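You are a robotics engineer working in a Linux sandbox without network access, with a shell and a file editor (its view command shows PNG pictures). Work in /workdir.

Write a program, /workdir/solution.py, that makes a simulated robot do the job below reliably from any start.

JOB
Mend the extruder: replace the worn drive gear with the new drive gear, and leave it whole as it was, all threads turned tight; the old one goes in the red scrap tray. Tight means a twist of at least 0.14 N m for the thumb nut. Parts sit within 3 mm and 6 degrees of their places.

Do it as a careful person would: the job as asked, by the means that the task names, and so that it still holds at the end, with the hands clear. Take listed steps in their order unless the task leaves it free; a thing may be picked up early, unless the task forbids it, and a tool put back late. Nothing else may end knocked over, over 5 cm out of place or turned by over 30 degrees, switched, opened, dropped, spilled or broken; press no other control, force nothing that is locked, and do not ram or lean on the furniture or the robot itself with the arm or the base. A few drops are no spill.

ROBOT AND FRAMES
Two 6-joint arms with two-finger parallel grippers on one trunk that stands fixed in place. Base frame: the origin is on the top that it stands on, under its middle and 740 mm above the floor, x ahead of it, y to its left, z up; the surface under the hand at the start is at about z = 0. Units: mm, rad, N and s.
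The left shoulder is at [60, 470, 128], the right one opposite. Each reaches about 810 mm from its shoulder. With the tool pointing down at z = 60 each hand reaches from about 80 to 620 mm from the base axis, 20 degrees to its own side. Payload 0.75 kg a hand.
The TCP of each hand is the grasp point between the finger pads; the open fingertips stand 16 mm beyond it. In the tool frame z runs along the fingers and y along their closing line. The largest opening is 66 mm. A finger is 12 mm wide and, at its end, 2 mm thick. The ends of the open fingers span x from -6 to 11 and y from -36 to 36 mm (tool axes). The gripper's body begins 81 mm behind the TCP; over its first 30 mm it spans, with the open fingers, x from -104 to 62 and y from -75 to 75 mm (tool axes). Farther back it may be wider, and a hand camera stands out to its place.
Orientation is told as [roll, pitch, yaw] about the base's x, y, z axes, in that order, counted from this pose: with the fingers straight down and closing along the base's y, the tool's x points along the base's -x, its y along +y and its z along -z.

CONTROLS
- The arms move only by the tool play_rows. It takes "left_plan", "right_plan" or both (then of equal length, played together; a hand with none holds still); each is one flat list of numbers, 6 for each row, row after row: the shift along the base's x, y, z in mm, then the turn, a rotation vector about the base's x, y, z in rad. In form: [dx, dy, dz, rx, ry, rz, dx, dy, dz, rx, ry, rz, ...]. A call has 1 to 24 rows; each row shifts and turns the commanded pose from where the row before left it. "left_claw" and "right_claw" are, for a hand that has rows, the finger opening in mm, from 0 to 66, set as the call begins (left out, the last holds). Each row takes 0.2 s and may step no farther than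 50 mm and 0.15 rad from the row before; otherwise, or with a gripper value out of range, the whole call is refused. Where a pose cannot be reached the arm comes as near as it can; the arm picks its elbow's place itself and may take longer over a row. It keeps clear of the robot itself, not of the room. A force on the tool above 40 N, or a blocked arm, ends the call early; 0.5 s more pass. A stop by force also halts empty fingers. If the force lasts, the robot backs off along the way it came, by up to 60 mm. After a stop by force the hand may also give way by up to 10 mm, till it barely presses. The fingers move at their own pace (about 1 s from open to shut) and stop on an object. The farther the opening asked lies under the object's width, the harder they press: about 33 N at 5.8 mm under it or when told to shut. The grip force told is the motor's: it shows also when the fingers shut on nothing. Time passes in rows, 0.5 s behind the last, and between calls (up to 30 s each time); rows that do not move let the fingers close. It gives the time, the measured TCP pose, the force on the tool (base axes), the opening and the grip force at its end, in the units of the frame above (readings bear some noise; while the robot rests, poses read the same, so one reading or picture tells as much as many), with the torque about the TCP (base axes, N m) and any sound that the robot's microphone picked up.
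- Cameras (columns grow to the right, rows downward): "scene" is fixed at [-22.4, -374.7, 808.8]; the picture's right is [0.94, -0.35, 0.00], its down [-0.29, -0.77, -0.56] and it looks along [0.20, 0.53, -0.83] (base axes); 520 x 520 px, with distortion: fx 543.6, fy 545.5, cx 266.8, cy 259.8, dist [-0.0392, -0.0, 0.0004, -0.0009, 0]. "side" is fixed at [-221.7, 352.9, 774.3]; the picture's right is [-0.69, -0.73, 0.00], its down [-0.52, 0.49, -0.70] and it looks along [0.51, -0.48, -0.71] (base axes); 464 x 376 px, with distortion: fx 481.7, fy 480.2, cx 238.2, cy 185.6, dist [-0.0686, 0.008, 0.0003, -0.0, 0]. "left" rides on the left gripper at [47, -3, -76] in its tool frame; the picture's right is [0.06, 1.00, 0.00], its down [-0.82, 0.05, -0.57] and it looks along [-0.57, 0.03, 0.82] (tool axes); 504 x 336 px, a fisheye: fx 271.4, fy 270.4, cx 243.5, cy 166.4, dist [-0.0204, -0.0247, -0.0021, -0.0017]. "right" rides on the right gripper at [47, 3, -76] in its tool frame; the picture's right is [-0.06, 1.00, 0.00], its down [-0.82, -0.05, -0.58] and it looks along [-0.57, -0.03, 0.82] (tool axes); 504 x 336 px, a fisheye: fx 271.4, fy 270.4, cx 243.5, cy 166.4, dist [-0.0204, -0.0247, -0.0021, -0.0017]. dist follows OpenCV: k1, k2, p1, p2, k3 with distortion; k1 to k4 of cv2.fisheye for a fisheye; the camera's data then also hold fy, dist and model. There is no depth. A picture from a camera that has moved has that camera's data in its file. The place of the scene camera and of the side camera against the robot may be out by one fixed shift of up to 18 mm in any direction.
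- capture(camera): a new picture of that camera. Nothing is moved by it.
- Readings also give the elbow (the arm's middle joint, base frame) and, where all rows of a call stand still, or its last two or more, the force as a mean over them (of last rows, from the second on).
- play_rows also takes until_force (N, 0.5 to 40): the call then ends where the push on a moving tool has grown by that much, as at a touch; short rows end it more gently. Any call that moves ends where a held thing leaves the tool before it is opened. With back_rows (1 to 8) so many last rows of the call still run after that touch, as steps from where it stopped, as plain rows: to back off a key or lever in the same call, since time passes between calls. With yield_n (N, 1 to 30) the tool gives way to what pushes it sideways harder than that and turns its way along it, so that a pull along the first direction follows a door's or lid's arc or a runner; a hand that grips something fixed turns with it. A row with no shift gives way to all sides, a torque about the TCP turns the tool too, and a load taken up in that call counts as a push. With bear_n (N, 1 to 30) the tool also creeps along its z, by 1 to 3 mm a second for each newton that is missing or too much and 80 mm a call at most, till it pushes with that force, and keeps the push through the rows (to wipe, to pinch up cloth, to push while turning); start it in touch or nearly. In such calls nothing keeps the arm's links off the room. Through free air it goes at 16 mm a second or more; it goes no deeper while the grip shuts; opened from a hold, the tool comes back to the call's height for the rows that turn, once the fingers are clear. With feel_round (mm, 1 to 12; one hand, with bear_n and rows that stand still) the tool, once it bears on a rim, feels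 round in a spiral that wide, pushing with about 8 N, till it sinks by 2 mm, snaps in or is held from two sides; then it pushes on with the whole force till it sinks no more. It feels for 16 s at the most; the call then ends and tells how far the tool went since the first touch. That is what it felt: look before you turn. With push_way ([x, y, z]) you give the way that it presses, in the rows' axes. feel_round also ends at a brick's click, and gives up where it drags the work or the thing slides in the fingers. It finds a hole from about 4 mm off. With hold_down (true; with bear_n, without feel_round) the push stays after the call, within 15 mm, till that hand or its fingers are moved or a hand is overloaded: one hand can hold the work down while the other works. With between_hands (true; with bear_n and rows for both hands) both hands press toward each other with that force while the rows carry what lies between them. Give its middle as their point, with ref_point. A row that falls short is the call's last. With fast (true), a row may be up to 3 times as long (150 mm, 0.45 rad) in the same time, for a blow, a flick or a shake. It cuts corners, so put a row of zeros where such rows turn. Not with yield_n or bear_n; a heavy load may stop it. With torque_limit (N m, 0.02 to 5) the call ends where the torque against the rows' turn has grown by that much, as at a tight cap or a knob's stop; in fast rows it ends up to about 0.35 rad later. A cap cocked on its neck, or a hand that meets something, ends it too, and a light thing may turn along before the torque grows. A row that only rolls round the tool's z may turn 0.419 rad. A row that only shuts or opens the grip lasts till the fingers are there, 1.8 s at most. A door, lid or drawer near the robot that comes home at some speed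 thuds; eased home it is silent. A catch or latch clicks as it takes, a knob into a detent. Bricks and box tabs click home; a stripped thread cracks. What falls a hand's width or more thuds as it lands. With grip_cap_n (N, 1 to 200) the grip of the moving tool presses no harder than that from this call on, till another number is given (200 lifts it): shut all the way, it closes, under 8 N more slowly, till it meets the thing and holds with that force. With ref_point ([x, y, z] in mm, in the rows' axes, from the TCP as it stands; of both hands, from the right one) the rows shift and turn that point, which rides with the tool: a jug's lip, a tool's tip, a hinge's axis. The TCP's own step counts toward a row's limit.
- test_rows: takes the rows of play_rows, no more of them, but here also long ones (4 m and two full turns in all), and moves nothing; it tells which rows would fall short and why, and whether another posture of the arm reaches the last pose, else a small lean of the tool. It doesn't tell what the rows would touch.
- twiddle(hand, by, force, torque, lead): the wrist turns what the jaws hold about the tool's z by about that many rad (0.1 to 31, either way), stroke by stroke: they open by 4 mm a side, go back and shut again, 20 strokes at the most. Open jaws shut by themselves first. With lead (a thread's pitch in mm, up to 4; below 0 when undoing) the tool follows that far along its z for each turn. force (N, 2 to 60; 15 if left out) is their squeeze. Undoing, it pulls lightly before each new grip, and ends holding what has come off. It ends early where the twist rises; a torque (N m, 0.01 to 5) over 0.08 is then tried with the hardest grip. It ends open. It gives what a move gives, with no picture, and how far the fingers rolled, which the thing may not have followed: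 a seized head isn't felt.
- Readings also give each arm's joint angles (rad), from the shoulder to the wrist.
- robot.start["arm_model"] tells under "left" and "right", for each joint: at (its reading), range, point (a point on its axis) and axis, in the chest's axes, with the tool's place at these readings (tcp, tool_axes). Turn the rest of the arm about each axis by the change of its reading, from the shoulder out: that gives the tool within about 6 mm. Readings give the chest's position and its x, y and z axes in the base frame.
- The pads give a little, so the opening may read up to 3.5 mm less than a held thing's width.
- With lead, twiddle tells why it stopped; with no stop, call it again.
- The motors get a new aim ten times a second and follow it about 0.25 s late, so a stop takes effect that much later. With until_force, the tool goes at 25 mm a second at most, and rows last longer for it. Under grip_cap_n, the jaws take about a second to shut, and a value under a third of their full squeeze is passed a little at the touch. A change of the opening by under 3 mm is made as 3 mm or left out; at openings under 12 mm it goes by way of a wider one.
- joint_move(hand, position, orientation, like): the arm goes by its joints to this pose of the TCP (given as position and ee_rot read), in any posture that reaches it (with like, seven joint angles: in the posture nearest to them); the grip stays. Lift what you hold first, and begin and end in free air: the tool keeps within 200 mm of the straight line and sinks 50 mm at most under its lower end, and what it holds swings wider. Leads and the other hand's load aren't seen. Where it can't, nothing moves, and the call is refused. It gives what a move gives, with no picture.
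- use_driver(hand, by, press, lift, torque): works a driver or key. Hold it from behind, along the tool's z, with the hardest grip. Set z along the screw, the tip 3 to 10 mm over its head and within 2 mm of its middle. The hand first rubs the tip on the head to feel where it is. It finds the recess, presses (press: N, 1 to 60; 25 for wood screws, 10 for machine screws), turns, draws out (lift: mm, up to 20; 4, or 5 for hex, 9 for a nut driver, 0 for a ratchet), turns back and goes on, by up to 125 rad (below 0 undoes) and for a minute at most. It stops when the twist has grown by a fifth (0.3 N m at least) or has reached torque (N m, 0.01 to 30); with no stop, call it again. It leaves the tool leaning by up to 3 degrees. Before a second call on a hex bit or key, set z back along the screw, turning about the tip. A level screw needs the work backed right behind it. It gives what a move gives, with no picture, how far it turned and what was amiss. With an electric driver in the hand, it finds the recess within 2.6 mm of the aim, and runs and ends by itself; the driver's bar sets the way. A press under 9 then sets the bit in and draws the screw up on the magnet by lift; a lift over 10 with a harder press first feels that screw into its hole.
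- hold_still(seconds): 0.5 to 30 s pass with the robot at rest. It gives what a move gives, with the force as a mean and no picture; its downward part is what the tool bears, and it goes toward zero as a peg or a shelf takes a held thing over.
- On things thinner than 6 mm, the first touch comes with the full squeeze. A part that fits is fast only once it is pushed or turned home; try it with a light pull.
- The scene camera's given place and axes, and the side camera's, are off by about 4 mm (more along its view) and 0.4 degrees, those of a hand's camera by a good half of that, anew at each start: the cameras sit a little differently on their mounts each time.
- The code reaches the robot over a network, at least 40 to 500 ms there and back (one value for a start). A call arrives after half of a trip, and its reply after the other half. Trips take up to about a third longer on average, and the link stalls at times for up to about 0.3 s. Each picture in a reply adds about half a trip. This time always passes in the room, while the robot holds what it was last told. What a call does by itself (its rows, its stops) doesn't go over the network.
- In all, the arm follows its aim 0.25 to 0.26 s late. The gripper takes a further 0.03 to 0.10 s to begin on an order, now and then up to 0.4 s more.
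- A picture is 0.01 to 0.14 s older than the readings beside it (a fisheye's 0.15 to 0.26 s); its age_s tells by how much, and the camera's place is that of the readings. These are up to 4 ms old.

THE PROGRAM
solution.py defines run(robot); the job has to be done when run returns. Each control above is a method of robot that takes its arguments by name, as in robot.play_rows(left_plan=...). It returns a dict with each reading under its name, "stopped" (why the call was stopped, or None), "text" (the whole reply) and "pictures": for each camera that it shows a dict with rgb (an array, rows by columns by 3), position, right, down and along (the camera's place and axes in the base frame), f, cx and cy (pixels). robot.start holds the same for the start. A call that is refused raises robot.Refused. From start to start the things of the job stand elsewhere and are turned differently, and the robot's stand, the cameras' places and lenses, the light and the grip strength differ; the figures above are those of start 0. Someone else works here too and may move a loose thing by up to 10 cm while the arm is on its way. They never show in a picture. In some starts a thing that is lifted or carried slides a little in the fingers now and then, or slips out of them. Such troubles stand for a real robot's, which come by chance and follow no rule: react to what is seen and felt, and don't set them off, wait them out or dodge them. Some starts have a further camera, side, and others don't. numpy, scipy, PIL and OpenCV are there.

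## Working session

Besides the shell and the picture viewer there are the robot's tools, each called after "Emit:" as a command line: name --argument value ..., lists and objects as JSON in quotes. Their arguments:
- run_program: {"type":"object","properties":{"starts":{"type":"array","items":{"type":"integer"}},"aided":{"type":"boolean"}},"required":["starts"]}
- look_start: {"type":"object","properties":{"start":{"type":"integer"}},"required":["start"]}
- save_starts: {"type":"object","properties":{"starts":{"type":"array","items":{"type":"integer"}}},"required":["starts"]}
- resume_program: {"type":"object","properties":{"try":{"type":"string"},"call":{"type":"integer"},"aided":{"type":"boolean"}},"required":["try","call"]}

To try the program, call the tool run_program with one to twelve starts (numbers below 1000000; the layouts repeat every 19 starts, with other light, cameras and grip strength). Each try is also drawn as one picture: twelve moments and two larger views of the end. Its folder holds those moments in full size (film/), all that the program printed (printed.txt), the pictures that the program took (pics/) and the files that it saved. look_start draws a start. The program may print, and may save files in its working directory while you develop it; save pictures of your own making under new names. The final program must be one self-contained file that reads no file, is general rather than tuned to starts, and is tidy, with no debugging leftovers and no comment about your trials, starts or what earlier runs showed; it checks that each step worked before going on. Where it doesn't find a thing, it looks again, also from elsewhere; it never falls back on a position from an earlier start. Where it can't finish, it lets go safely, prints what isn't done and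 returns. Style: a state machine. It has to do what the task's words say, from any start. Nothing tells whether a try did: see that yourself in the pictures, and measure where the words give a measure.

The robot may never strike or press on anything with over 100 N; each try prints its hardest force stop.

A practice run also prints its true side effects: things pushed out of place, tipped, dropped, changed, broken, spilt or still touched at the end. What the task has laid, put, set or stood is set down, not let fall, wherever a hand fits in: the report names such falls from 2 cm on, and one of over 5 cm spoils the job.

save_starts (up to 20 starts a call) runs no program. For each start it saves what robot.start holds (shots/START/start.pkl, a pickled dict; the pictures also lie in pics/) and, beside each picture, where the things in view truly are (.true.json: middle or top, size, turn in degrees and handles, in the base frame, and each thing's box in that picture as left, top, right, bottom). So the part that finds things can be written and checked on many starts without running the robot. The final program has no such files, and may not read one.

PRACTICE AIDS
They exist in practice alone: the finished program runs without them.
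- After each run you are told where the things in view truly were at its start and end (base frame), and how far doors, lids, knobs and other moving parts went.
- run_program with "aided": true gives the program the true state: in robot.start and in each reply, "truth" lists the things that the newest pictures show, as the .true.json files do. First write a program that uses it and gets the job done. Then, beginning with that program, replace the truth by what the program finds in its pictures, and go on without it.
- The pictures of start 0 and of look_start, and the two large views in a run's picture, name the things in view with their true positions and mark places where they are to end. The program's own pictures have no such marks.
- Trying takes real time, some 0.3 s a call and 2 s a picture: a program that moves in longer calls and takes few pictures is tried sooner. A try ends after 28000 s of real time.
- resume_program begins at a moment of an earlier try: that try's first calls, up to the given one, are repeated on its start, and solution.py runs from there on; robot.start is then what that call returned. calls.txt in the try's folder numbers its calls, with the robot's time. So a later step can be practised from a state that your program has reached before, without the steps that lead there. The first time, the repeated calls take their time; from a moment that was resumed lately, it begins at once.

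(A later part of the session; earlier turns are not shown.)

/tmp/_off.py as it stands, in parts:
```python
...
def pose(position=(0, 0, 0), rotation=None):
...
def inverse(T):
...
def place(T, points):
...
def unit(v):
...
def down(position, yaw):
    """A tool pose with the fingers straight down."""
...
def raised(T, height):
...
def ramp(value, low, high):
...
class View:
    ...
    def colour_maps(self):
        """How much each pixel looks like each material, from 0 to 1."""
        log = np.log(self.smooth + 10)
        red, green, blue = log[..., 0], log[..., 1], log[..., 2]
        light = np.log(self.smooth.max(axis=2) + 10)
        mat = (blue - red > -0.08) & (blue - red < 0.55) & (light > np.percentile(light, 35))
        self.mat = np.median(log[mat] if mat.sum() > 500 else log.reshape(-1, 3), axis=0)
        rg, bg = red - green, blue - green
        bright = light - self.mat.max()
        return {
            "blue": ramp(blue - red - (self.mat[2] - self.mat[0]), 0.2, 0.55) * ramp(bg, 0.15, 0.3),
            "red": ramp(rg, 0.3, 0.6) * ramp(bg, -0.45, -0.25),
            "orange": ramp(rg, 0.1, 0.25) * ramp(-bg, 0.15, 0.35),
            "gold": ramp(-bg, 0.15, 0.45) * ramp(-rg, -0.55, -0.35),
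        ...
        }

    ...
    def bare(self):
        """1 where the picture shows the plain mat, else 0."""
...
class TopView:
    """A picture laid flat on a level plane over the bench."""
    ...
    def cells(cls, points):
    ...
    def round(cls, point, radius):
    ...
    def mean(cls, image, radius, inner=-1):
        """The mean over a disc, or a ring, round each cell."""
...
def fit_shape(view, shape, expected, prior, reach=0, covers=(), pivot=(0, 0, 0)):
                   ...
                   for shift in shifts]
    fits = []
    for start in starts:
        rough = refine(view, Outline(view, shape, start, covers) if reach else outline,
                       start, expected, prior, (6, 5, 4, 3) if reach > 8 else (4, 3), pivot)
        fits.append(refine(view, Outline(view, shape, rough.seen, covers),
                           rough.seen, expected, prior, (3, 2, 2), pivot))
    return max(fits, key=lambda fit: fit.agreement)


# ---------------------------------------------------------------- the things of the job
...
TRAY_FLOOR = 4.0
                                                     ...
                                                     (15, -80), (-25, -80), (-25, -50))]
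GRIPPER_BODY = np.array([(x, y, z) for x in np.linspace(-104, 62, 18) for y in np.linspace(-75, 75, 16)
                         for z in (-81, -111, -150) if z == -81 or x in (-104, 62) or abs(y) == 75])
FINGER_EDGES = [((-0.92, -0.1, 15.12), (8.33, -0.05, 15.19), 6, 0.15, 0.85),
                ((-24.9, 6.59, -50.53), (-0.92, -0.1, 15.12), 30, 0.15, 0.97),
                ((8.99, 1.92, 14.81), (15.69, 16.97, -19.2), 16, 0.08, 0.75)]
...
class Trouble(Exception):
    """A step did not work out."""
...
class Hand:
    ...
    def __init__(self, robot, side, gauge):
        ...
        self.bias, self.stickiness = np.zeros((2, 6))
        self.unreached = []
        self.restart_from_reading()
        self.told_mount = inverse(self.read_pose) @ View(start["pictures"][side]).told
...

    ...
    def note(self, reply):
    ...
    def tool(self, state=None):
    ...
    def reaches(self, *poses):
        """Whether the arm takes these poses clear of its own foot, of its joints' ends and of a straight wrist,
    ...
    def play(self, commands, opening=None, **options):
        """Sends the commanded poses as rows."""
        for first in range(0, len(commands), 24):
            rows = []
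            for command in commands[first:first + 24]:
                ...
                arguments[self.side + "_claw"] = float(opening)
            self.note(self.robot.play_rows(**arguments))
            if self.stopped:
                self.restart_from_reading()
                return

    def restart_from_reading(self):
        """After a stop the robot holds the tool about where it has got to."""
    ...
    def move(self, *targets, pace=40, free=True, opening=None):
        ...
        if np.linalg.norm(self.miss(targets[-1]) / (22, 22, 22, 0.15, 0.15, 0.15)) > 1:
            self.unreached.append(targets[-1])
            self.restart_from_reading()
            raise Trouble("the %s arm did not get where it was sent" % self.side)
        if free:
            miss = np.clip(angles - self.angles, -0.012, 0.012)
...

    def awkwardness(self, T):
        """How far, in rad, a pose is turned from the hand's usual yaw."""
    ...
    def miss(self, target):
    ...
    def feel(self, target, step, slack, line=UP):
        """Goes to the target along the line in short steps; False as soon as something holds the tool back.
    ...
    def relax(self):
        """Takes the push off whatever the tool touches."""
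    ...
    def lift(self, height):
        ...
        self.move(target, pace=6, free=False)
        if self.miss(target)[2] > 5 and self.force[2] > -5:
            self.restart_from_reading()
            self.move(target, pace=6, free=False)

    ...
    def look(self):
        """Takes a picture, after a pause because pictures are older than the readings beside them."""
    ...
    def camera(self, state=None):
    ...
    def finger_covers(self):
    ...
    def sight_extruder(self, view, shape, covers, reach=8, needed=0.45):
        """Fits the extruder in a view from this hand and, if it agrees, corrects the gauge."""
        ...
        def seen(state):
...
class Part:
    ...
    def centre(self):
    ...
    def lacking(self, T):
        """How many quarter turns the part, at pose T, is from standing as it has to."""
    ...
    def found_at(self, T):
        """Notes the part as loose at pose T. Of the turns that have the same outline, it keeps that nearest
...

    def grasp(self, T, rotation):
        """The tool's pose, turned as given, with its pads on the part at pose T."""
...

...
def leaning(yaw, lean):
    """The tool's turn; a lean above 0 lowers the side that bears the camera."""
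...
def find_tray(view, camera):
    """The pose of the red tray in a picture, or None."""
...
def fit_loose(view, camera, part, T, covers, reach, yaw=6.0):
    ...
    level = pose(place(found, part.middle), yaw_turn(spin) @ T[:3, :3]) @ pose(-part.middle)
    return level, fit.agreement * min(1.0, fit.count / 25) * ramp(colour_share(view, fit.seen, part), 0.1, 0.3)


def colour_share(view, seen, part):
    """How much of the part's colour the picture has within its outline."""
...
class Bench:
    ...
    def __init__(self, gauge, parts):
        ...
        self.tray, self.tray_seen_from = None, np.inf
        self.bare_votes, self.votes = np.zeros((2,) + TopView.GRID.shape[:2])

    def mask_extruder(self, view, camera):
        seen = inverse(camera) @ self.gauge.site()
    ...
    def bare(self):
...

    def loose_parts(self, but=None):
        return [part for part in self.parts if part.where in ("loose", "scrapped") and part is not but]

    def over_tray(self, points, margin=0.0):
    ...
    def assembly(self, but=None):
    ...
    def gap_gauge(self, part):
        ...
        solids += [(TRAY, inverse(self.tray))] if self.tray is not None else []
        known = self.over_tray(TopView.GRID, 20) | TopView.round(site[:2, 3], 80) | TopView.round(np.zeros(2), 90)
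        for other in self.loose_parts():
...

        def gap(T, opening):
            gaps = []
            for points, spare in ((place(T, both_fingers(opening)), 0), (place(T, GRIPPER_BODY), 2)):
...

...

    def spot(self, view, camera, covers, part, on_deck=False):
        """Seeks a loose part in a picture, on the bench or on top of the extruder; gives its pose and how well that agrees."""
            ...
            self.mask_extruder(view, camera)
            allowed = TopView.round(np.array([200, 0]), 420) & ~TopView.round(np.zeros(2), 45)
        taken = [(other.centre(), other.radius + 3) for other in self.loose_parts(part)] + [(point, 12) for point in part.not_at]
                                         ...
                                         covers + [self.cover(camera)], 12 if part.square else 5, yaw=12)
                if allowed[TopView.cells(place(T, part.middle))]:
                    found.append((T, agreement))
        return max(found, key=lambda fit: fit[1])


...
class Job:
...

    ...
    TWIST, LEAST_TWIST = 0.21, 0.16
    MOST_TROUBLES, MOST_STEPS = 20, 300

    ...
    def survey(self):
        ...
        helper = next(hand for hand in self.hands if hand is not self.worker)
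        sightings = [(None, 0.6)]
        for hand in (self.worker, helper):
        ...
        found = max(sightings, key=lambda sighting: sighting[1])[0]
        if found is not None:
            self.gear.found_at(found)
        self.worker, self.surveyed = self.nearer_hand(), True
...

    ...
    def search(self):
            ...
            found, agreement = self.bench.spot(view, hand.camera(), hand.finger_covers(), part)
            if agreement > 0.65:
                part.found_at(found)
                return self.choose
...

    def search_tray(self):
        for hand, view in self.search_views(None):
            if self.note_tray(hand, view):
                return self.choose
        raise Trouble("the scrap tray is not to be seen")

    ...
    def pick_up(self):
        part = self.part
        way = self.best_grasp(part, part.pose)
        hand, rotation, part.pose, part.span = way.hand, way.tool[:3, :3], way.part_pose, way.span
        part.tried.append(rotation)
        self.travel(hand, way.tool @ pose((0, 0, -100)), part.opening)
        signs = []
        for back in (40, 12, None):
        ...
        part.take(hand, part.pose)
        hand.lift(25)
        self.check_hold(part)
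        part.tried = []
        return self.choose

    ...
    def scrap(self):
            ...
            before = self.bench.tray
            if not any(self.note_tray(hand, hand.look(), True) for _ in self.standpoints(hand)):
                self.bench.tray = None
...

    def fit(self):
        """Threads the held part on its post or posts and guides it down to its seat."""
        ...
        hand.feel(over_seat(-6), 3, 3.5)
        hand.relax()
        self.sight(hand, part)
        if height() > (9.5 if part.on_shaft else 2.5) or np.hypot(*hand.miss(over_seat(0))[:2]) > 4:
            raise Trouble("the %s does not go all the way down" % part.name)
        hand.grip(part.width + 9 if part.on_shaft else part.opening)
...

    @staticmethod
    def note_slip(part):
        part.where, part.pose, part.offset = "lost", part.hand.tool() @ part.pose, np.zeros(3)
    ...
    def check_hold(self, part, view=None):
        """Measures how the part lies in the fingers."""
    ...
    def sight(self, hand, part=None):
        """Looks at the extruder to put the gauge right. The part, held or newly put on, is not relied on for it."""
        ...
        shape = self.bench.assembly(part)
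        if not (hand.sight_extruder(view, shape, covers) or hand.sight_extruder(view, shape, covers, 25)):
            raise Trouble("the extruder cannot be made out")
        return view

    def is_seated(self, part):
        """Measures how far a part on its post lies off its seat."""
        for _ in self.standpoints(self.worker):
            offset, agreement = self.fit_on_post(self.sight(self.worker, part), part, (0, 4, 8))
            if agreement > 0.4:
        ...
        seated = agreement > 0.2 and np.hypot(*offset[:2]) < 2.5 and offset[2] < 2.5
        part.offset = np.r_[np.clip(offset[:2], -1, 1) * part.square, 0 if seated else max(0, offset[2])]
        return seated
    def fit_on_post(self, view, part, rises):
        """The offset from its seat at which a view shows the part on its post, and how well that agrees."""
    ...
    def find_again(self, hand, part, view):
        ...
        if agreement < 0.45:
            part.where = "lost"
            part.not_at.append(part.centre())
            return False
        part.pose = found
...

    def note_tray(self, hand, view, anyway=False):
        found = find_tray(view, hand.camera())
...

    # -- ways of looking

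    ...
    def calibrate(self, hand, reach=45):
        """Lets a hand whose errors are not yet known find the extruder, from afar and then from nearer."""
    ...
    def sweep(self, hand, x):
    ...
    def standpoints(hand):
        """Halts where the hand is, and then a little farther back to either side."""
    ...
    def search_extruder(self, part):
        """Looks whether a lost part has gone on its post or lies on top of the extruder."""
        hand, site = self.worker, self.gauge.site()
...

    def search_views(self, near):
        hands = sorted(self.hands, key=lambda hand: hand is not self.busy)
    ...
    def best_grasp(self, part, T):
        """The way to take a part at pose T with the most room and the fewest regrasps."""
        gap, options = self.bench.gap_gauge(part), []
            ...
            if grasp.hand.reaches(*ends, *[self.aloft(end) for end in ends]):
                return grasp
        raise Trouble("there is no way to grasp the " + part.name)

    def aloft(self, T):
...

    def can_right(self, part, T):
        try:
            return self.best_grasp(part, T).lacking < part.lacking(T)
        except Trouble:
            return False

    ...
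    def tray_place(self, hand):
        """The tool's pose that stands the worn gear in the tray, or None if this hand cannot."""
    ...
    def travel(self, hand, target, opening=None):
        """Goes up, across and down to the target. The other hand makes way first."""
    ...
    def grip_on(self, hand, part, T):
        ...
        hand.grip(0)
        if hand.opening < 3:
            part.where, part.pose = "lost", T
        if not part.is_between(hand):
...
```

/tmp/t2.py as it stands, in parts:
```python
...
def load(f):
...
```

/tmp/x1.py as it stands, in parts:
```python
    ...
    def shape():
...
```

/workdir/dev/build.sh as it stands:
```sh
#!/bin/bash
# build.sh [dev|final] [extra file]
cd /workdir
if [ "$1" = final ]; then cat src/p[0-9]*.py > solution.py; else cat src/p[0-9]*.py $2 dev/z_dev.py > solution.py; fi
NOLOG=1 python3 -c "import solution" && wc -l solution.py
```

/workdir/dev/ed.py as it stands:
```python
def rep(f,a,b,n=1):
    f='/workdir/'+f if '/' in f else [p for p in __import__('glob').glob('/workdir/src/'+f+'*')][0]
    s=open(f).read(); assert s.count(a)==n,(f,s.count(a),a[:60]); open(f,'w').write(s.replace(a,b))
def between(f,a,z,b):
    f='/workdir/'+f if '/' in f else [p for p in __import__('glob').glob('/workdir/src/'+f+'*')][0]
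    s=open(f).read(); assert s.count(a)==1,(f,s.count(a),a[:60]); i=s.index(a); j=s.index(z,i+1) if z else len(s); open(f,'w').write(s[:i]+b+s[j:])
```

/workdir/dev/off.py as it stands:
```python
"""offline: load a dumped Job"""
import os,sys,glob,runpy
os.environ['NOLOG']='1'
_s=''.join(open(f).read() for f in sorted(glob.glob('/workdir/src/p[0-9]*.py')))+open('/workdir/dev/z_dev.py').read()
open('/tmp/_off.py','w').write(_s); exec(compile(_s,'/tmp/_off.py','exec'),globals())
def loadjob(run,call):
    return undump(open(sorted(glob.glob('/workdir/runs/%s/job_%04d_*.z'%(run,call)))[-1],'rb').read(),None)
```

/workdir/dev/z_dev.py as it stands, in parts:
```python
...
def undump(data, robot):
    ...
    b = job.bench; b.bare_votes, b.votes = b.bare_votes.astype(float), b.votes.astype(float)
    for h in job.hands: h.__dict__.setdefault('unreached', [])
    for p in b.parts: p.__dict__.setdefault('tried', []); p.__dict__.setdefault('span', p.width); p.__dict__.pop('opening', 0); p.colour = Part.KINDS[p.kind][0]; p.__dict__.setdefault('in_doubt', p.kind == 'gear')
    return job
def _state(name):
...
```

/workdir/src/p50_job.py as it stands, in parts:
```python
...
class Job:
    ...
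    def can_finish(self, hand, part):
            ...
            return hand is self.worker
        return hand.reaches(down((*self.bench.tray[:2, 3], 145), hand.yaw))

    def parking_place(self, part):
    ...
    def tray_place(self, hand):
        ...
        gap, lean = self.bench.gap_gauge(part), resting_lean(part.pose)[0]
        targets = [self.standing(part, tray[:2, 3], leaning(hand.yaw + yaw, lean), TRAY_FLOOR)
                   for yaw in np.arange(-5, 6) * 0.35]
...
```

View /tmp/v.png

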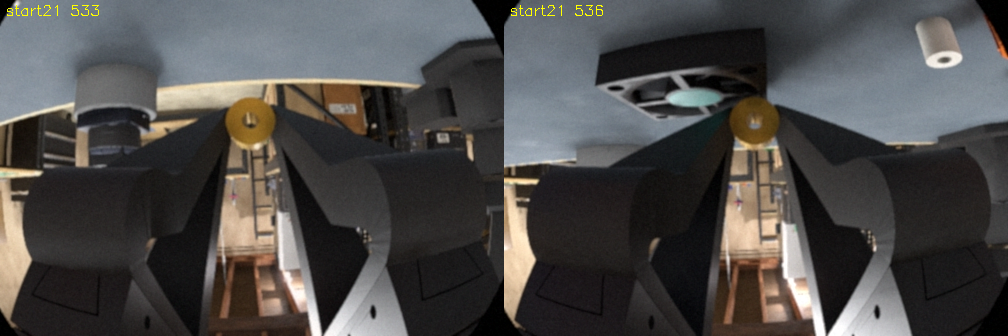

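```bash
cd /workdir; cat > /tmp/e.py <<'E'
import sys; sys.path.insert(0,'dev')
from ed import *
rep('p10','''        bright = light - self.mat.max()
''','''        bright, glare = light - self.mat.max(), ramp(self.smooth[..., 0], 243, 253)
''')
rep('p10','''"orange": ramp(rg, 0.1, 0.25) * ramp(-bg, 0.15, 0.35),''','''"orange": np.maximum(ramp(rg, 0.1, 0.25) * ramp(-bg, 0.15, 0.35), glare * ramp(red - blue, 0.15, 0.33)),''')
rep('p20','''GRIPPER_BODY = np.array([(x, y, z) for x in np.linspace(-104, 62, 18) for y in np.linspace(-75, 75, 16)
                         for z in (-81, -111, -150) if z == -81 or x in (-104, 62) or abs(y) == 75])
''','''GRIPPER_BODY = np.array([(x, y, z) for x in np.linspace(-104, 62, 18) for y in np.linspace(-75, 75, 16)
                         for z in (-81, -111, -150) if z == -81 or x in (-104, 62) or abs(y) == 75]
                        + [(x, y, z) for x in (-40, 0, 40) for y in (-40, 0, 40) for z in (-190, -230, -270)])
''')
# arm
rep('p30','''        """Sends the commanded poses as rows."""
''','''        """Sends the commanded poses as rows."""
        self.fell_short = False
''')
rep('p30','''            self.note(self.robot.play_rows(**arguments))
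''','''            self.note(self.robot.play_rows(**arguments))
            self.fell_short |= "out of reach" in self.text
''')
rep('p30','''        self.unreached = []
''','''        self.unreached, self.fell_short = [], False
''')
rep('p30','''            self.unreached.append(targets[-1])
            self.restart_from_reading()
''','''            self.unreached.append(targets[-1])
            if self.fell_short:
                self.restart_from_reading()
''')
rep('p30','''        if self.miss(target)[2] > 5 and self.force[2] > -5:
''','''        if self.fell_short:
''')
# bench
rep('p40','''    return level, fit.agreement * min(1.0, fit.count / 25) * ramp(colour_share(view, fit.seen, part), 0.1, 0.3)
''','''    return level, fit.agreement * min(1.0, fit.count / 25)
''')
rep('p40','''        self.bare_votes, self.votes = np.zeros((2,) + TopView.GRID.shape[:2])
''','''        self.bare_votes, self.votes = np.zeros((2,) + TopView.GRID.shape[:2])
        self.fixtures = np.zeros(TopView.GRID.shape[:2], bool)
''')
rep('p40','''    def loose_parts(self, but=None):''','''    def unknown(self):
        """The cells that are neither bare nor taken by a thing whose shape is known."""
        known = self.over_tray(TopView.GRID, 20) | TopView.round(self.gauge.state[:2], 80) | TopView.round(np.zeros(2), 90)
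        for part in self.loose_parts():
            known = known | TopView.round(part.centre(), part.radius + 14)
        return ~self.bare() & ~known

    def backdrop(self):
        """Heights for the big things behind the work, which count as leaning back like the leaflet; else -50."""
        big = TopView.mean(self.fixtures & (TopView.GRID[..., 0] > 260), 20) > 0.75
        behind = np.logical_or.accumulate(TopView.mean(big, 17) > 0.01, axis=0)
        return np.where(behind, np.minimum(20 + 2.3 * TopView.CELL * np.cumsum(behind, axis=0), 280), -50)

    def note_tray(self, view, camera, anyway=False):
        """Takes the tray's pose from a picture that shows it, unless it has been seen from nearer."""
        found = find_tray(view, camera)
        if found is not None:
            distance = np.linalg.norm(camera[:3, 3] - found[:3, 3])
            if anyway or self.tray is None or distance < self.tray_seen_from:
                self.tray, self.tray_seen_from = found, distance
                self.fixtures &= ~self.over_tray(TopView.GRID, 20)
        return found is not None

    def loose_parts(self, but=None):''')
between('p40','''        known = self.over_tray(TopView.GRID, 20) | TopView.round(site[:2, 3], 80)''','''
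        def gap(T, opening):''','''        unknown = self.unknown()
        heights = np.where(unknown, 2 + 1.3 * TopView.CELL * ndimage.distance_transform_edt(unknown), -50)
        heights = np.maximum(heights, self.backdrop())
''')
rep('p40','''allowed = TopView.round(np.array([200, 0]), 420) & ~TopView.round(np.zeros(2), 45)''','''allowed = TopView.round(np.array([200, 0]), 420) & ~TopView.round(np.zeros(2), 45) & (self.backdrop() < 50)''')
rep('p40','''                if allowed[TopView.cells(place(T, part.middle))]:
                    found.append((T, agreement))
''','''                centre = place(T, part.middle)
                has_room = self.assembly().distance(place(inverse(site), [centre])) > 0.3 * min(part.width, part.height)
                if has_room and allowed[TopView.cells(centre)]:
                    found.append((T, agreement * ramp(colour_share(view, inverse(camera) @ T, part), 0.08, 0.25)))
''')
# job
between('p50','''        sightings = [(None, 0.6)]''','''        if found is not None:
            self.gear.found_at(found)''','''        views = []
        for hand in (self.worker, helper):
            if hand is helper and not self.calibrate(helper):
                raise Trouble("the %s camera does not make out the extruder" % helper.side)
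            for view in self.sweep(hand, 210):
                self.bench.note_tray(view, hand.camera())
                views.append((view, hand.camera(), hand.finger_covers()))
        self.bench.fixtures = self.bench.unknown()
        found, agreement = max((self.bench.spot(*view, self.gear) for view in views), key=lambda fit: fit[1])
''')
rep('p50','''        if found is not None:
            self.gear.found_at(found)''','''        if agreement > self.SURE:
            self.gear.found_at(found)''')
rep('p50','''    MOST_TROUBLES, MOST_STEPS''','''    SURE = 0.65
    MOST_TROUBLES, MOST_STEPS''')
rep('p50','''            if agreement > 0.65:
''','''            if agreement > self.SURE:
''')
rep('p50','''            if self.note_tray(hand, view):
''','''            if self.bench.note_tray(view, hand.camera()):
''')
rep('p50','''self.note_tray(hand, hand.look(), True)''','''self.bench.note_tray(hand.look(), hand.camera(), True)''')
between('p50','''    def note_tray(self, hand, view, anyway=False):''','''    # -- ways of looking''','')
rep('p50','''        way = self.best_grasp(part, part.pose)
        hand, rotation''','''        way = self.best_grasp(part, part.pose)
        if way is None:
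            part.lose()
            raise Trouble("there is no way to grasp the " + part.name)
        hand, rotation''')
rep('p50','''                return grasp
        raise Trouble("there is no way to grasp the " + part.name)
''','''                return grasp
        return None
''')
rep('p50','''        """The way to take a part at pose T with the most room and the fewest regrasps."""''','''        """The way to take a part at pose T with the most room and the fewest regrasps, or None."""''')
between('p50','''    def can_right(self, part, T):''','''    @staticmethod
    def standing''','''    def can_right(self, part, T):
        way = self.best_grasp(part, T)
        return way is not None and way.lacking < part.lacking(T)

''')
rep('p50','''            part.where = "lost"
            part.not_at.append(part.centre())
''','''            part.lose()
''')
rep('p40','''    def grasp(self, T, rotation):''','''    def lose(self):
        """Notes that the part is to be sought elsewhere than at its pose."""
        self.where = "lost"
        self.not_at.append(self.centre())

    def grasp(self, T, rotation):''')
rep('p50','''        hand.lift(25)
        self.check_hold(part)
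''','''        if not hand.feel(raised(hand.tool(), 25), 9, 7):
            raise Trouble("the %s sticks" % part.name)
        self.check_hold(part)
''')
rep('p50','''                    hand.relax()
                    self.note_slip(part)
''','''                    hand.relax()
                    self.note_slip(part)
                    part.lose()
''')
rep('p50','''        if hand.opening < 3:
''','''        if hand.opening < part.span - 4.5:
''')
rep('p50','''        if not (hand.sight_extruder(view, shape, covers) or hand.sight_extruder(view, shape, covers, 25)):
            raise Trouble("the extruder cannot be made out")
        return view
''','''        if hand.sight_extruder(view, shape, covers) or hand.sight_extruder(view, shape, covers, 25):
            return view
        if part is not None and part.where == "lost":
            return view
        raise Trouble("the extruder cannot be made out")
''')
between('p50','''        for _ in self.standpoints(self.worker):
            offset, agreement = self.fit_on_post''','''        part.offset = np.r_[''','''        fits = []
        for _ in self.standpoints(self.worker):
            offset, agreement = self.fit_on_post(self.sight(self.worker, part), part, (0, 4, 8))
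            seated = agreement > 0.2 and np.hypot(*offset[:2]) < 2.5 and offset[2] < 2.5
            fits.append((agreement + 0.15 * seated, seated, offset))
            if fits[-1][0] > 0.55:
                break
        _, seated, offset = max(fits, key=lambda fit: fit[0])
''')
between('p50','''        """Looks whether a lost part has gone on its post''','''    def search_views''','''        """Looks whether a lost part has gone on its post, or lies on top of the extruder or beside it."""
        hand, site = self.worker, self.gauge.site()
        for yaw in (0, 0.8, -0.8):
            self.travel(hand, down((*site[:2, 3], self.TRAVEL_HEIGHT), hand.yaw + yaw) @ pose((20, 0, 0)), 66)
            view = self.sight(hand, part)
            offset, on_post = self.fit_on_post(view, part, np.arange(0, part.post_tip - part.seat[2, 3] + 2, 3.5))
            found, agreement = max((self.bench.spot(view, hand.camera(), hand.finger_covers(), part, on_deck)
                                    for on_deck in (True, False)), key=lambda fit: fit[1])
            if on_post > max(0.55, agreement - 0.15):
                part.where, part.offset = "askew", offset
                return True
            if agreement > self.SURE:
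                part.found_at(found)
                return True
        return False

''')
E
python3 /tmp/e.py; python3 - <<'E'
import re
s=open('/workdir/dev/z_dev.py').read()
s=s.replace("    for h in job.hands: h.__dict__.setdefault('unreached', [])\n","    for h in job.hands: h.__dict__.setdefault('unreached', [])\n    if 'fixtures' not in b.__dict__: b.fixtures = b.unknown()\n")
open('/workdir/dev/z_dev.py','w').write(s)
E
dev/build.sh dev; cat > /tmp/q.py <<'E'
import sys; sys.path.insert(0,'/workdir/dev')
import off; from off import *
ims=[]; seen=set()
for d in sorted(glob.glob('/workdir/runs/02[0-6]_*')+glob.glob('/workdir/runs/01[59]_*'),reverse=True):
    L=int(d.split('start')[1])%19; fs=sorted(glob.glob(d+'/job_*.z'))
    if L in seen or not fs or int(fs[0].split('job_')[1][:4])>70: continue
    seen.add(L); j=undump(open(fs[0],'rb').read(),None); b=j.bench
    H=b.backdrop(); im=np.dstack([b.bare()*200,b.bare()*200,np.clip(H+50,0,255)*(H>0)]).astype(np.uint8)
    ims.append(cv2.resize(im[::-1,::-1],None,fx=.55,fy=.55,interpolation=cv2.INTER_AREA))
    for p in j.stack: p.where='lost'
    g=j.best_grasp(j.gear,j.gear.pose); w=j.worn; res=[]
    for h in j.hands:
        w.where='held'; w.hand=h; w.pose=inverse(w.grasp(np.eye(4),leaning(0,0))); res.append(j.tray_place(h) is not None)
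    print(L,j.worker.side[0],'gear',g and (g.hand.side[0],round(g.cost,1)),'tray',res,flush=True)
while len(ims)%5: ims.append(ims[0]*0)
cv2.imwrite('/tmp/v.png',np.vstack([np.hstack(ims[i:i+5]) for i in range(0,len(ims),5)]))
E
python3 /tmp/q.py
```

```text
2170 solution.py
16 r gear ('l', np.float64(11.6)) tray [False, True]
12 r gear ('r', np.float64(1.8)) tray [False, True]
11 r gear ('r', np.float64(0.0)) tray [True, False]
7 l gear ('l', np.float64(3.7)) tray [True, True]
6 l gear ('l', np.float64(1.0)) tray [False, True]
5 l gear ('l', np.float64(0.0)) tray [False, True]
3 l gear ('l', np.float64(0.0)) tray [True, True]
2 r gear ('r', np.float64(1.0)) tray [False, True]
14 l gear ('l', np.float64(0.0)) tray [False, True]
10 l gear ('l', np.float64(79.8)) tray [False, True]
9 r gear ('r', np.float64(2.2)) tray [False, True]
8 l gear ('l', np.float64(39.6)) tray [False, True]
18 l gear ('l', np.float64(2.2)) tray [False, True]
17 l gear ('l', np.float64(0.5)) tray [True, True]
15 l gear ('l', np.float64(0.0)) tray [False, True]
0 r gear ('r', np.float64(7.7)) tray [False, True]
13 r gear ('r', np.float64(2.1)) tray [False, True]
```

View /tmp/v.png

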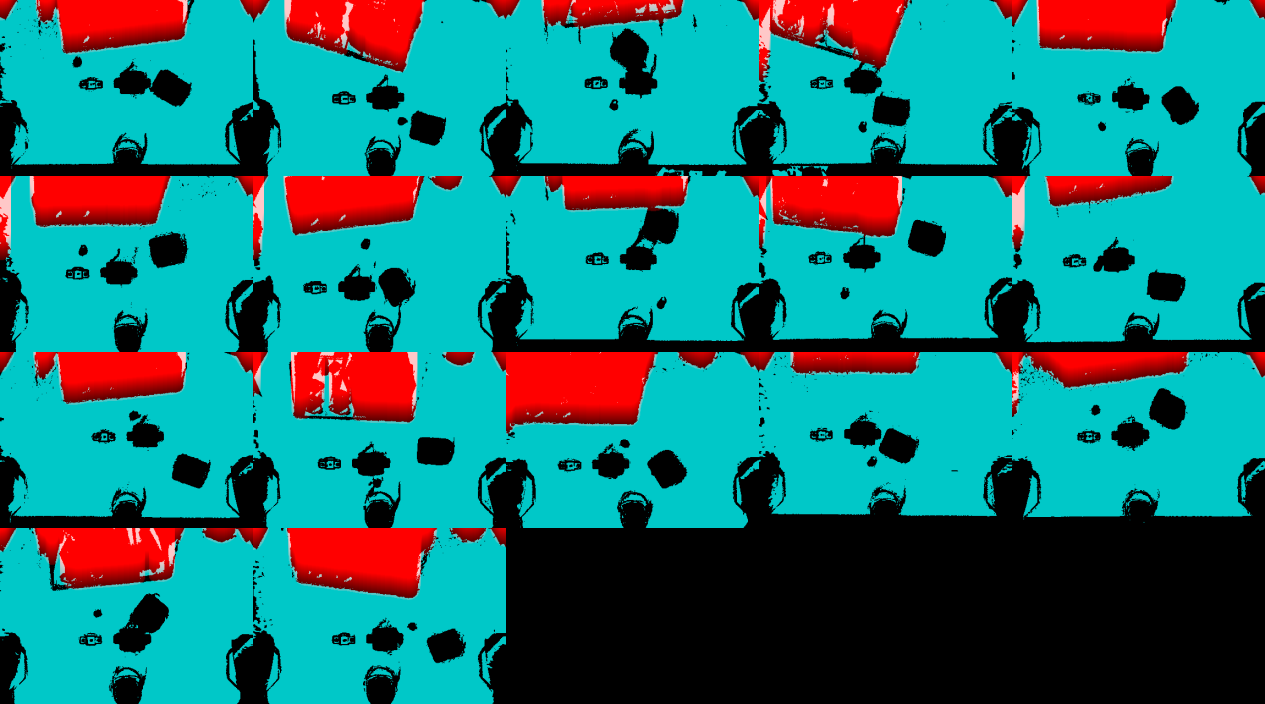

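```bash
cd /workdir; cat > /tmp/q.py <<'E'
import sys,glob,pickle,numpy as np,re
for d in sorted(glob.glob('runs/02[0-6]_*')):
    log=open(d+'/log.txt').read(); states=[(int(a),b,c) for a,b,c in re.findall(r"\[(\d+) \d+\] STATE (\w+) \('([\w ]+)'",log)]
    last={}; out=[]
    for f in sorted(glob.glob(d+'/v*.pkl')):
        p=pickle.load(open(f,'rb'))
        for t in p.get('truth') or []:
            n=t['name']
            if n in('cooling fan','heat sink','new drive gear','scrap tray','worn drive gear'):
                c=np.array(t['centre']); key=n.split()[0] if 'gear' in n else n.split()[1]
                if n in last and np.linalg.norm(c-last[n][0])>6 and c[2]<15 and last[n][0][2]<15:
                    a,b=last[n][1],p['id']
                    span=[s for i,s in enumerate(states) if s[0]<=b and (i+1==len(states) or states[i+1][0]>=a)]
                    if not any(key in s[2] and s[1] in('set_down','scrap','fit') for s in span): out.append('%s %d..%d %s %s'%(key,a,b,(c-last[n][0])[:2].tolist(),span[-1][1:] if span else ''))
                last[n]=(c,p['id'])
    if out: print(d[5:],out[:4])
E
python3 /tmp/q.py
```

```text
021_start10 ["sink 613..616 [52.0, -59.0] ('search', 'heat sink')"]
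021_start8 ["fan 766..769 [83.0, 28.0] ('pick_up', 'fan')"]
024_start29 ["new 826..829 [25.0, 68.0] ('search', 'new gear')"]
025_start10 ["worn 460..463 [-51.0, 29.0] ('search', 'worn gear')"]
026_start21 ["fan 519..522 [17.0, 79.0] ('pick_up', 'new gear')"]
026_start30 ["worn 454..457 [-32.0, 58.0] ('search', 'worn gear')"]
026_start35 ["new 545..548 [-32.0, 55.0] ('search', 'new gear')"]
```

```bash
cd /workdir; cat > /tmp/e.py <<'E'
import sys; sys.path.insert(0,'dev')
from ed import *
between('p50','''        targets = [self.standing(part, tray[:2, 3]''','''        return None

    def stroke_range''','''        for spot in place(tray, [(0, 0, 0), (24, 0, 0), (-24, 0, 0), (0, 14, 0), (0, -14, 0)]):
            targets = [self.standing(part, spot, leaning(hand.yaw + yaw, lean), TRAY_FLOOR) for yaw in np.arange(-5, 6) * 0.35]
            for target in sorted(targets, key=lambda T: hand.awkwardness(T) - min(gap(T, part.opening), 14) / 3):
                if gap(target, part.opening) > 5 and hand.reaches(target, raised(target, 120)):
                    return target
''')
rep('p50','''        return hand.reaches(down((*self.bench.tray[:2, 3], 145), hand.yaw))
''','''        nearer = self.bench.tray[:3, 3] + 12 * unit(hand.chain.shoulder - self.bench.tray[:3, 3])
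        return hand.reaches(down((*nearer[:2], 145), hand.yaw))
''')
E
python3 /tmp/e.py; (echo "DROPS, CHANCE, WHEN = 5, 0.35, (0.1, 0.9)"; cat dev/x_drop.py) > /tmp/x.py; dev/build.sh dev /tmp/x.py
```

```text
2194 solution.py
```

Emit:
run_program --starts '[25,26,31,23,27,28,32,37]' --aided true

```text
start 25: the program ran to its end; ended at 6905 s after 3410 calls; force stops 1, the hardest at 43 N; side effects: repair bench oil can was pushed out of place; picture: runs/027_start25/film.png
truly, at the start (base frame, mm): new drive gear middle [103.0, 137.0, 9.0], turned 8.0 degrees; heat sink middle [205.0, 30.0, 58.0], turned -90.0 degrees; spacer middle [225.0, 10.0, 69.0], turned -90.0 degrees; spacer middle [185.0, 50.0, 69.0], turned -90.0 degrees; cooling fan middle [205.0, 30.0, 80.0], turned -90.0 degrees; thumb nut middle [225.0, 10.0, 93.0], turned -90.0 degrees; thumb nut middle [185.0, 50.0, 93.0], turned -90.0 degrees; red scrap tray top [185.0, -152.0, 4.0], turned 38.0 degrees; extruder leaflet middle [483.0, 133.0, 133.0], turned -91.0 degrees; scrap tray middle [185.0, -152.0, 14.0], turned 38.0 degrees
truly, at the end (base frame, mm): new drive gear middle [205.0, 30.0, 40.0], turned 169.0 degrees; heat sink middle [206.0, 29.0, 58.0], turned -90.0 degrees; spacer middle [261.0, 168.0, 6.0], turned -90.0 degrees; spacer middle [225.0, 10.0, 70.0], turned -172.0 degrees; cooling fan middle [117.0, 213.0, 6.0], turned -90.0 degrees; thumb nut middle [262.0, 223.0, 7.0], turned 151.0 degrees; thumb nut middle [194.0, 345.0, 7.0], turned 154.0 degrees; worn drive gear middle [186.0, -153.0, 13.0], turned -92.0 degrees; red scrap tray top [185.0, -152.0, 4.0], turned 38.0 degrees; scrap tray middle [185.0, -152.0, 14.0], turned 38.0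 degrees; extruder leaflet middle [483.0, 133.0, 133.0], turned -91.0 degrees; spider abdomen middle [223.0, -744.0, 54.0], turned 0.0 degrees
T@328 set_down: DROP spacer
T@363 set_down: DROP spacer
T@481 scrap: DROP worn gear
T@549 fit: DROP new gear
T@579 set_down: DROP new gear
T@641 fit:  21 (left hand): the held thing left the tool; the commanded
T@838 pick_up: there is no way to grasp the spacer
T@1034 pick_up: there is no way to grasp the spacer
T@1177 search: the spacer is not to be seen
T@1205 pick_up: there is no way to grasp the spacer
T@1336 search: the spacer is not to be seen
T@1347 pick_up: there is no way to grasp the spacer
T@1485 search: the spacer is not to be seen
T@1496 pick_up: there is no way to grasp the spacer
T@1628 search: the spacer is not to be seen
T@1640 pick_up: there is no way to grasp the spacer
T@1773 search: the spacer is not to be seen
T@1784 pick_up: there is no way to grasp the spacer
T@1916 search: the spacer is not to be seen
T@1930 pick_up: there is no way to grasp the spacer
T@2002 pick_up: the right arm did not get where it was sent
T@2008 pick_up:  20 (right hand): the force on the tool passed its limit at 
T@2013 pick_up: the right arm did not get where it was sent
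T@2017 pick_up: there is no way to grasp the spacer
T@2116 search: the spacer is not to be seen
T@2139 pick_up: there is no way to grasp the spacer
T@2254 search: the spacer is not to be seen
T@2291 pick_up: there is no way to grasp the spacer
T@2421 search: the spacer is not to be seen
T@2435 pick_up: there is no way to grasp the spacer
T@2614 search: the spacer is not to be seen
T@2626 pick_up: there is no way to grasp the spacer
T@2767 search: the spacer is not to be seen
T@3026 search: the spacer is not to be seen
T@3236 search: the spacer is not to be seen
T@3410 search: the spacer is not to be seen
HALT

start 26: the program ran to its end; ended at 1415 s after 791 calls; force stops 0; side effects: ex worn was dropped, not set down; picture: runs/027_start26/film.png
truly, at the start (base frame, mm): new drive gear middle [92.0, 84.0, 9.0], turned -18.0 degrees; heat sink middle [255.0, 80.0, 58.0], turned -90.0 degrees; spacer middle [275.0, 60.0, 69.0], turned -90.0 degrees; spacer middle [235.0, 100.0, 69.0], turned -90.0 degrees; cooling fan middle [255.0, 80.0, 80.0], turned -90.0 degrees; thumb nut middle [275.0, 60.0, 93.0], turned -90.0 degrees; thumb nut middle [235.0, 100.0, 93.0], turned -90.0 degrees; red scrap tray top [158.0, -23.0, 4.0], turned -99.0 degrees; extruder leaflet middle [469.0, 183.0, 133.0], turned -107.0 degrees; scrap tray middle [158.0, -23.0, 14.0], turned -99.0 degrees
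truly, at the end (base frame, mm): new drive gear middle [92.0, 84.0, 9.0], turned -18.0 degrees; heat sink middle [289.0, 331.0, 6.0], turned -90.0 degrees; spacer middle [132.0, 236.0, 6.0], turned -90.0 degrees; spacer middle [132.0, 318.0, 6.0], turned -180.0 degrees; cooling fan middle [132.0, 162.0, 6.0], turned -90.0 degrees; thumb nut middle [192.0, 271.0, 7.0], turned 111.0 degrees; thumb nut middle [182.0, 220.0, 7.0], turned 112.0 degrees; worn drive gear middle [182.0, -31.0, 11.0], turned 40.0 degrees; red scrap tray top [160.0, -24.0, 4.0], turned -101.0 degrees; scrap tray middle [160.0, -24.0, 14.0], turned -101.0 degrees; extruder leaflet middle [469.0, 183.0, 133.0], turned -107.0 degrees
T@323 set_down:  9 (left hand): the held thing left the tool; the commanded 
T@435 scrap: DROP worn gear
T@474 scrap: DROP worn gear
T@480 pick_up: there is no way to grasp the worn gear
T@517 pick_up: there is no way to grasp the worn gear
T@681 search: the worn gear is not to be seen
T@687 pick_up: there is no way to grasp the worn gear
T@696 pick_up: there is no way to grasp the worn gear
T@747 pick_up: there is no way to grasp the worn gear
T@791 pick_up: there is no way to grasp the worn gear
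HALT

start 31: the program ran to its end; ended at 2099 s after 1291 calls; force stops 0; side effects: none; picture: runs/027_start31/film.png
truly, at the start (base frame, mm): new drive gear middle [122.0, -79.0, 9.0], turned 0.0 degrees; heat sink middle [205.0, -20.0, 58.0], turned -90.0 degrees; spacer middle [225.0, -40.0, 69.0], turned -90.0 degrees; spacer middle [185.0, 0.0, 69.0], turned -90.0 degrees; cooling fan middle [205.0, -20.0, 80.0], turned -90.0 degrees; thumb nut middle [225.0, -40.0, 93.0], turned -90.0 degrees; thumb nut middle [185.0, 0.0, 93.0], turned -90.0 degrees; red scrap tray top [100.0, -168.0, 4.0], turned -104.0 degrees; extruder leaflet middle [459.0, 97.0, 133.0], turned -107.0 degrees; scrap tray middle [100.0, -168.0, 14.0], turned -104.0 degrees; oil can middle [600.0, -320.0, 93.0], turned -70.0 degrees
truly, at the end (base frame, mm): heat sink middle [204.0, -19.0, 58.0], turned -90.0 degrees; spacer middle [185.0, 1.0, 69.0], turned 19.0 degrees; cooling fan middle [205.0, -20.0, 80.0], turned -90.0 degrees; thumb nut middle [225.0, -40.0, 93.0], turned -153.0 degrees; thumb nut middle [185.0, 0.0, 93.0], turned 115.0 degrees; worn drive gear middle [100.0, -167.0, 13.0], turned -36.0 degrees; red scrap tray top [100.0, -168.0, 4.0], turned -104.0 degrees; scrap tray middle [100.0, -168.0, 14.0], turned -104.0 degrees; extruder leaflet middle [459.0, 97.0, 133.0], turned -107.0 degrees; oil can middle [600.0, -320.0, 93.0], turned -70.0 degrees
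T@295 set_down: DROP fan
T@566 fit: DROP heat sink
T@808 fit: DROP spacer
T@943 fit: DROP thumb nut
T@1008 set_down: DROP thumb nut
The new gear is fitted, the extruder is whole and tight, and the worn gear lies in the tray.

start 23: the program ran to its end; ended at 4060 s after 1868 calls; force stops 0; side effects: none; picture: runs/027_start23/film.png
truly, at the start (base frame, mm): new drive gear middle [307.0, 186.0, 9.0], turned -137.0 degrees; heat sink middle [205.0, 80.0, 58.0], turned -90.0 degrees; spacer middle [225.0, 60.0, 69.0], turned -90.0 degrees; spacer middle [185.0, 100.0, 69.0], turned -90.0 degrees; cooling fan middle [205.0, 80.0, 80.0], turned -90.0 degrees; thumb nut middle [225.0, 60.0, 93.0], turned -90.0 degrees; thumb nut middle [185.0, 100.0, 93.0], turned -90.0 degrees; red scrap tray top [236.0, -62.0, 4.0], turned 145.0 degrees; scrap tray middle [236.0, -62.0, 14.0], turned 145.0 degrees; extruder leaflet middle [487.0, 99.0, 133.0], turned -91.0 degrees; oil can middle [600.0, -220.0, 93.0], turned -70.0 degrees
truly, at the end (base frame, mm): new drive gear middle [205.0, 80.0, 40.0], turned -40.0 degrees; heat sink middle [205.0, 80.0, 58.0], turned -90.0 degrees; spacer middle [257.0, 213.0, 6.0], turned 92.0 degrees; spacer middle [225.0, 59.0, 70.0], turned -111.0 degrees; cooling fan middle [242.0, 333.0, 6.0], turned -90.0 degrees; thumb nut middle [289.0, 254.0, 7.0], turned 132.0 degrees; thumb nut middle [125.0, 223.0, 7.0], turned 131.0 degrees; worn drive gear middle [234.0, -62.0, 13.0], turned -156.0 degrees; red scrap tray top [236.0, -63.0, 4.0], turned 145.0 degrees; scrap tray middle [236.0, -63.0, 14.0], turned 145.0 degrees; spider abdomen middle [223.0, -694.0, 54.0], turned 0.0 degrees; extruder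 leaflet middle [487.0, 99.0, 133.0], turned -91.0 degrees; oil can middle [600.0, -220.0, 93.0], turned -70.0 degrees
T@247 set_down: DROP thumb nut
T@351 set_down: DROP spacer
T@383 set_down: DROP heat sink
T@448 fit: DROP new gear
T@502 pick_up: the new gear lies the other way up
T@531 set_down: DROP new gear
T@619 pick_up: the new gear lies the other way up
T@634 pick_up: the new gear lies the other way up
T@649 pick_up: the new gear lies the other way up
T@1160 pick_up: the fingers did not close on the spacer
T@1306 search: the spacer is not to be seen
T@1453 search: the spacer is not to be seen
T@1691 search: the spacer is not to be seen
T@1868 search: the spacer is not to be seen
HALT

start 27: the program ran to its end; ended at 1575 s after 1006 calls; force stops 0; side effects: ex sink is still touched; picture: runs/027_start27/film.png
truly, at the start (base frame, mm): new drive gear middle [86.0, 7.0, 9.0], turned 165.0 degrees; heat sink middle [155.0, 30.0, 58.0], turned -90.0 degrees; spacer middle [175.0, 10.0, 69.0], turned -90.0 degrees; spacer middle [135.0, 50.0, 69.0], turned -90.0 degrees; cooling fan middle [155.0, 30.0, 80.0], turned -90.0 degrees; thumb nut middle [175.0, 10.0, 93.0], turned -90.0 degrees; thumb nut middle [135.0, 50.0, 93.0], turned -90.0 degrees; red scrap tray top [199.0, -203.0, 4.0], turned -94.0 degrees; extruder leaflet middle [412.0, 94.0, 133.0], turned -92.0 degrees; scrap tray middle [199.0, -203.0, 14.0], turned -94.0 degrees; oil can middle [550.0, -270.0, 93.0], turned -70.0 degrees
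truly, at the end (base frame, mm): new drive gear middle [155.0, 30.0, 40.0], turned 5.0 degrees; heat sink middle [193.0, -53.0, 133.0], turned 126.0 degrees; spacer middle [146.0, 274.0, 6.0], turned -89.0 degrees; spacer middle [229.0, 163.0, 6.0], turned -89.0 degrees; cooling fan middle [252.0, 307.0, 6.0], turned -89.0 degrees; thumb nut middle [192.0, 259.0, 7.0], turned 129.0 degrees; thumb nut middle [218.0, 211.0, 7.0], turned -168.0 degrees; worn drive gear middle [197.0, -203.0, 13.0], turned -28.0 degrees; red scrap tray top [200.0, -203.0, 4.0], turned -94.0 degrees; scrap tray middle [200.0, -203.0, 14.0], turned -94.0 degrees; extruder leaflet middle [412.0, 94.0, 133.0], turned -92.0 degrees
T@487 lift_off: a pose is out of the left arm's reach
T@548 scrap: DROP worn gear
T@616 fit: DROP new gear
T@673 pick_up: a pose is out of the left arm's reach
T@677 pick_up: a pose is out of the left arm's reach
T@703 set_down: DROP heat sink
T@710 pick_up: a pose is out of the left arm's reach
T@944 fit: DROP heat sink
T@970 pick_up: the heat sink lies the other way up
T@996 set_down: there is no free spot for the heat sink
T@1002 set_down: there is no free spot for the heat sink
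T@1004 set_down: there is no free spot for the heat sink
T@1006 set_down: there is no free spot for the heat sink
HALT

start 28: the program ran to its end; ended at 660 s after 483 calls; force stops 0; side effects: ex sink is still touched; picture: runs/027_start28/film.png
truly, at the start (base frame, mm): new drive gear middle [323.0, -27.0, 9.0], turned -42.0 degrees; heat sink middle [255.0, -70.0, 58.0], turned -90.0 degrees; spacer middle [275.0, -90.0, 69.0], turned -90.0 degrees; spacer middle [235.0, -50.0, 69.0], turned -90.0 degrees; cooling fan middle [255.0, -70.0, 80.0], turned -90.0 degrees; thumb nut middle [275.0, -90.0, 93.0], turned -90.0 degrees; thumb nut middle [235.0, -50.0, 93.0], turned -90.0 degrees; worn drive gear middle [255.0, -70.0, 40.0], turned -90.0 degrees; red scrap tray top [136.0, -236.0, 4.0], turned -110.0 degrees; extruder leaflet middle [496.0, 20.0, 133.0], turned -84.0 degrees; oil can middle [650.0, -370.0, 93.0], turned -70.0 degrees; scrap tray middle [136.0, -236.0, 14.0], turned -110.0 degrees
truly, at the end (base frame, mm): new drive gear middle [323.0, -27.0, 9.0], turned -42.0 degrees; heat sink middle [255.0, -70.0, 58.0], turned -90.0 degrees; spacer middle [275.0, -90.0, 70.0], turned -88.0 degrees; spacer middle [137.0, -130.0, 6.0], turned -67.0 degrees; cooling fan middle [302.0, -262.0, 6.0], turned -90.0 degrees; thumb nut middle [220.0, -273.0, 7.0], turned 171.0 degrees; thumb nut middle [233.0, -224.0, 7.0], turned -23.0 degrees; worn drive gear middle [255.0, -70.0, 40.0], turned -90.0 degrees; red scrap tray top [136.0, -236.0, 4.0], turned -110.0 degrees; scrap tray middle [136.0, -236.0, 14.0], turned -110.0 degrees; extruder leaflet middle [496.0, 20.0, 133.0], turned -84.0 degrees
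T@15 prepare: the right camera does not show its fingers
T@255 unscrew: the thumb nut has slipped out of the fingers
T@386 lift_off: the fingers do not get down beside the spacer
T@408 lift_off: the spacer sticks
T@441 lift_off: the fingers do not get down beside the spacer
T@455 lift_off: the fingers do not get down beside the spacer
T@469 lift_off: the fingers do not get down beside the spacer
T@483 lift_off: the fingers do not get down beside the spacer
HALT

start 32: the program ran to its end; ended at 1941 s after 1278 calls; force stops 0; side effects: none; picture: runs/027_start32/film.png
truly, at the start (base frame, mm): new drive gear middle [199.0, -121.0, 9.0], turned -27.0 degrees; heat sink middle [155.0, -20.0, 58.0], turned -90.0 degrees; spacer middle [175.0, -40.0, 69.0], turned -90.0 degrees; spacer middle [135.0, 0.0, 69.0], turned -90.0 degrees; cooling fan middle [155.0, -20.0, 80.0], turned -90.0 degrees; thumb nut middle [175.0, -40.0, 93.0], turned -90.0 degrees; thumb nut middle [135.0, 0.0, 93.0], turned -90.0 degrees; red scrap tray top [135.0, -243.0, 4.0], turned -70.0 degrees; oil can middle [550.0, -320.0, 93.0], turned -70.0 degrees; scrap tray middle [135.0, -243.0, 14.0], turned -70.0 degrees; extruder leaflet middle [430.0, 69.0, 133.0], turned -98.0 degrees
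truly, at the end (base frame, mm): heat sink middle [154.0, -20.0, 58.0], turned -90.0 degrees; spacer middle [175.0, -39.0, 69.0], turned -90.0 degrees; spacer middle [134.0, 1.0, 69.0], turned -90.0 degrees; cooling fan middle [154.0, -20.0, 80.0], turned -90.0 degrees; thumb nut middle [175.0, -40.0, 93.0], turned 72.0 degrees; thumb nut middle [135.0, 0.0, 93.0], turned -83.0 degrees; worn drive gear middle [134.0, -242.0, 13.0], turned -173.0 degrees; red scrap tray top [135.0, -244.0, 4.0], turned -70.0 degrees; scrap tray middle [135.0, -244.0, 14.0], turned -70.0 degrees; extruder leaflet middle [430.0, 69.0, 133.0], turned -98.0 degrees; oil can middle [550.0, -320.0, 93.0], turned -70.0 degrees
T@297 set_down: DROP thumb nut
T@578 fit: DROP heat sink
T@821 set_down: DROP thumb nut
T@852 set_down: DROP thumb nut
T@917 fit: DROP thumb nut
The new gear is fitted, the extruder is whole and tight, and the worn gear lies in the tray.

start 37: the program ran to its end; ended at 604 s after 396 calls; force stops 0; side effects: ex sink is still touched; picture: runs/027_start37/film.png
truly, at the start (base frame, mm): new drive gear middle [230.0, 28.0, 9.0], turned -5.0 degrees; heat sink middle [155.0, 80.0, 58.0], turned -90.0 degrees; spacer middle [175.0, 60.0, 69.0], turned -90.0 degrees; spacer middle [135.0, 100.0, 69.0], turned -90.0 degrees; cooling fan middle [155.0, 80.0, 80.0], turned -90.0 degrees; thumb nut middle [175.0, 60.0, 93.0], turned -90.0 degrees; thumb nut middle [135.0, 100.0, 93.0], turned -90.0 degrees; red scrap tray top [141.0, -121.0, 4.0], turned -149.0 degrees; extruder leaflet middle [404.0, 203.0, 133.0], turned -91.0 degrees; scrap tray middle [141.0, -121.0, 14.0], turned -149.0 degrees; oil can middle [550.0, -220.0,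 93.0], turned -70.0 degrees
truly, at the end (base frame, mm): new drive gear middle [230.0, 28.0, 9.0], turned -5.0 degrees; heat sink middle [154.0, 79.0, 130.0], turned -90.0 degrees; spacer middle [222.0, 188.0, 6.0], turned -90.0 degrees; spacer middle [233.0, -42.0, 6.0], turned -90.0 degrees; cooling fan middle [222.0, 309.0, 6.0], turned -90.0 degrees; thumb nut middle [207.0, 1.0, 7.0], turned 162.0 degrees; thumb nut middle [222.0, 226.0, 7.0], turned 155.0 degrees; worn drive gear middle [155.0, 80.0, 40.0], turned -90.0 degrees; red scrap tray top [141.0, -121.0, 4.0], turned -149.0 degrees; scrap tray middle [141.0, -121.0, 14.0], turned -149.0 degrees; extruder leaflet middle [404.0, 203.0, 133.0], turned -91.0 degrees; oil can middle [550.0, -220.0, 93.0], turned -70.0 degrees; spider abdomen middle [173.0, -694.0, 54.0], turned 0.0 degrees
T@249 set_down: DROP thumb nut
T@390 set_down: there is no free spot for the heat sink
T@392 set_down: there is no free spot for the heat sink
T@394 set_down: there is no free spot for the heat sink
T@396 set_down: there is no free spot for the heat sink
HALT
```

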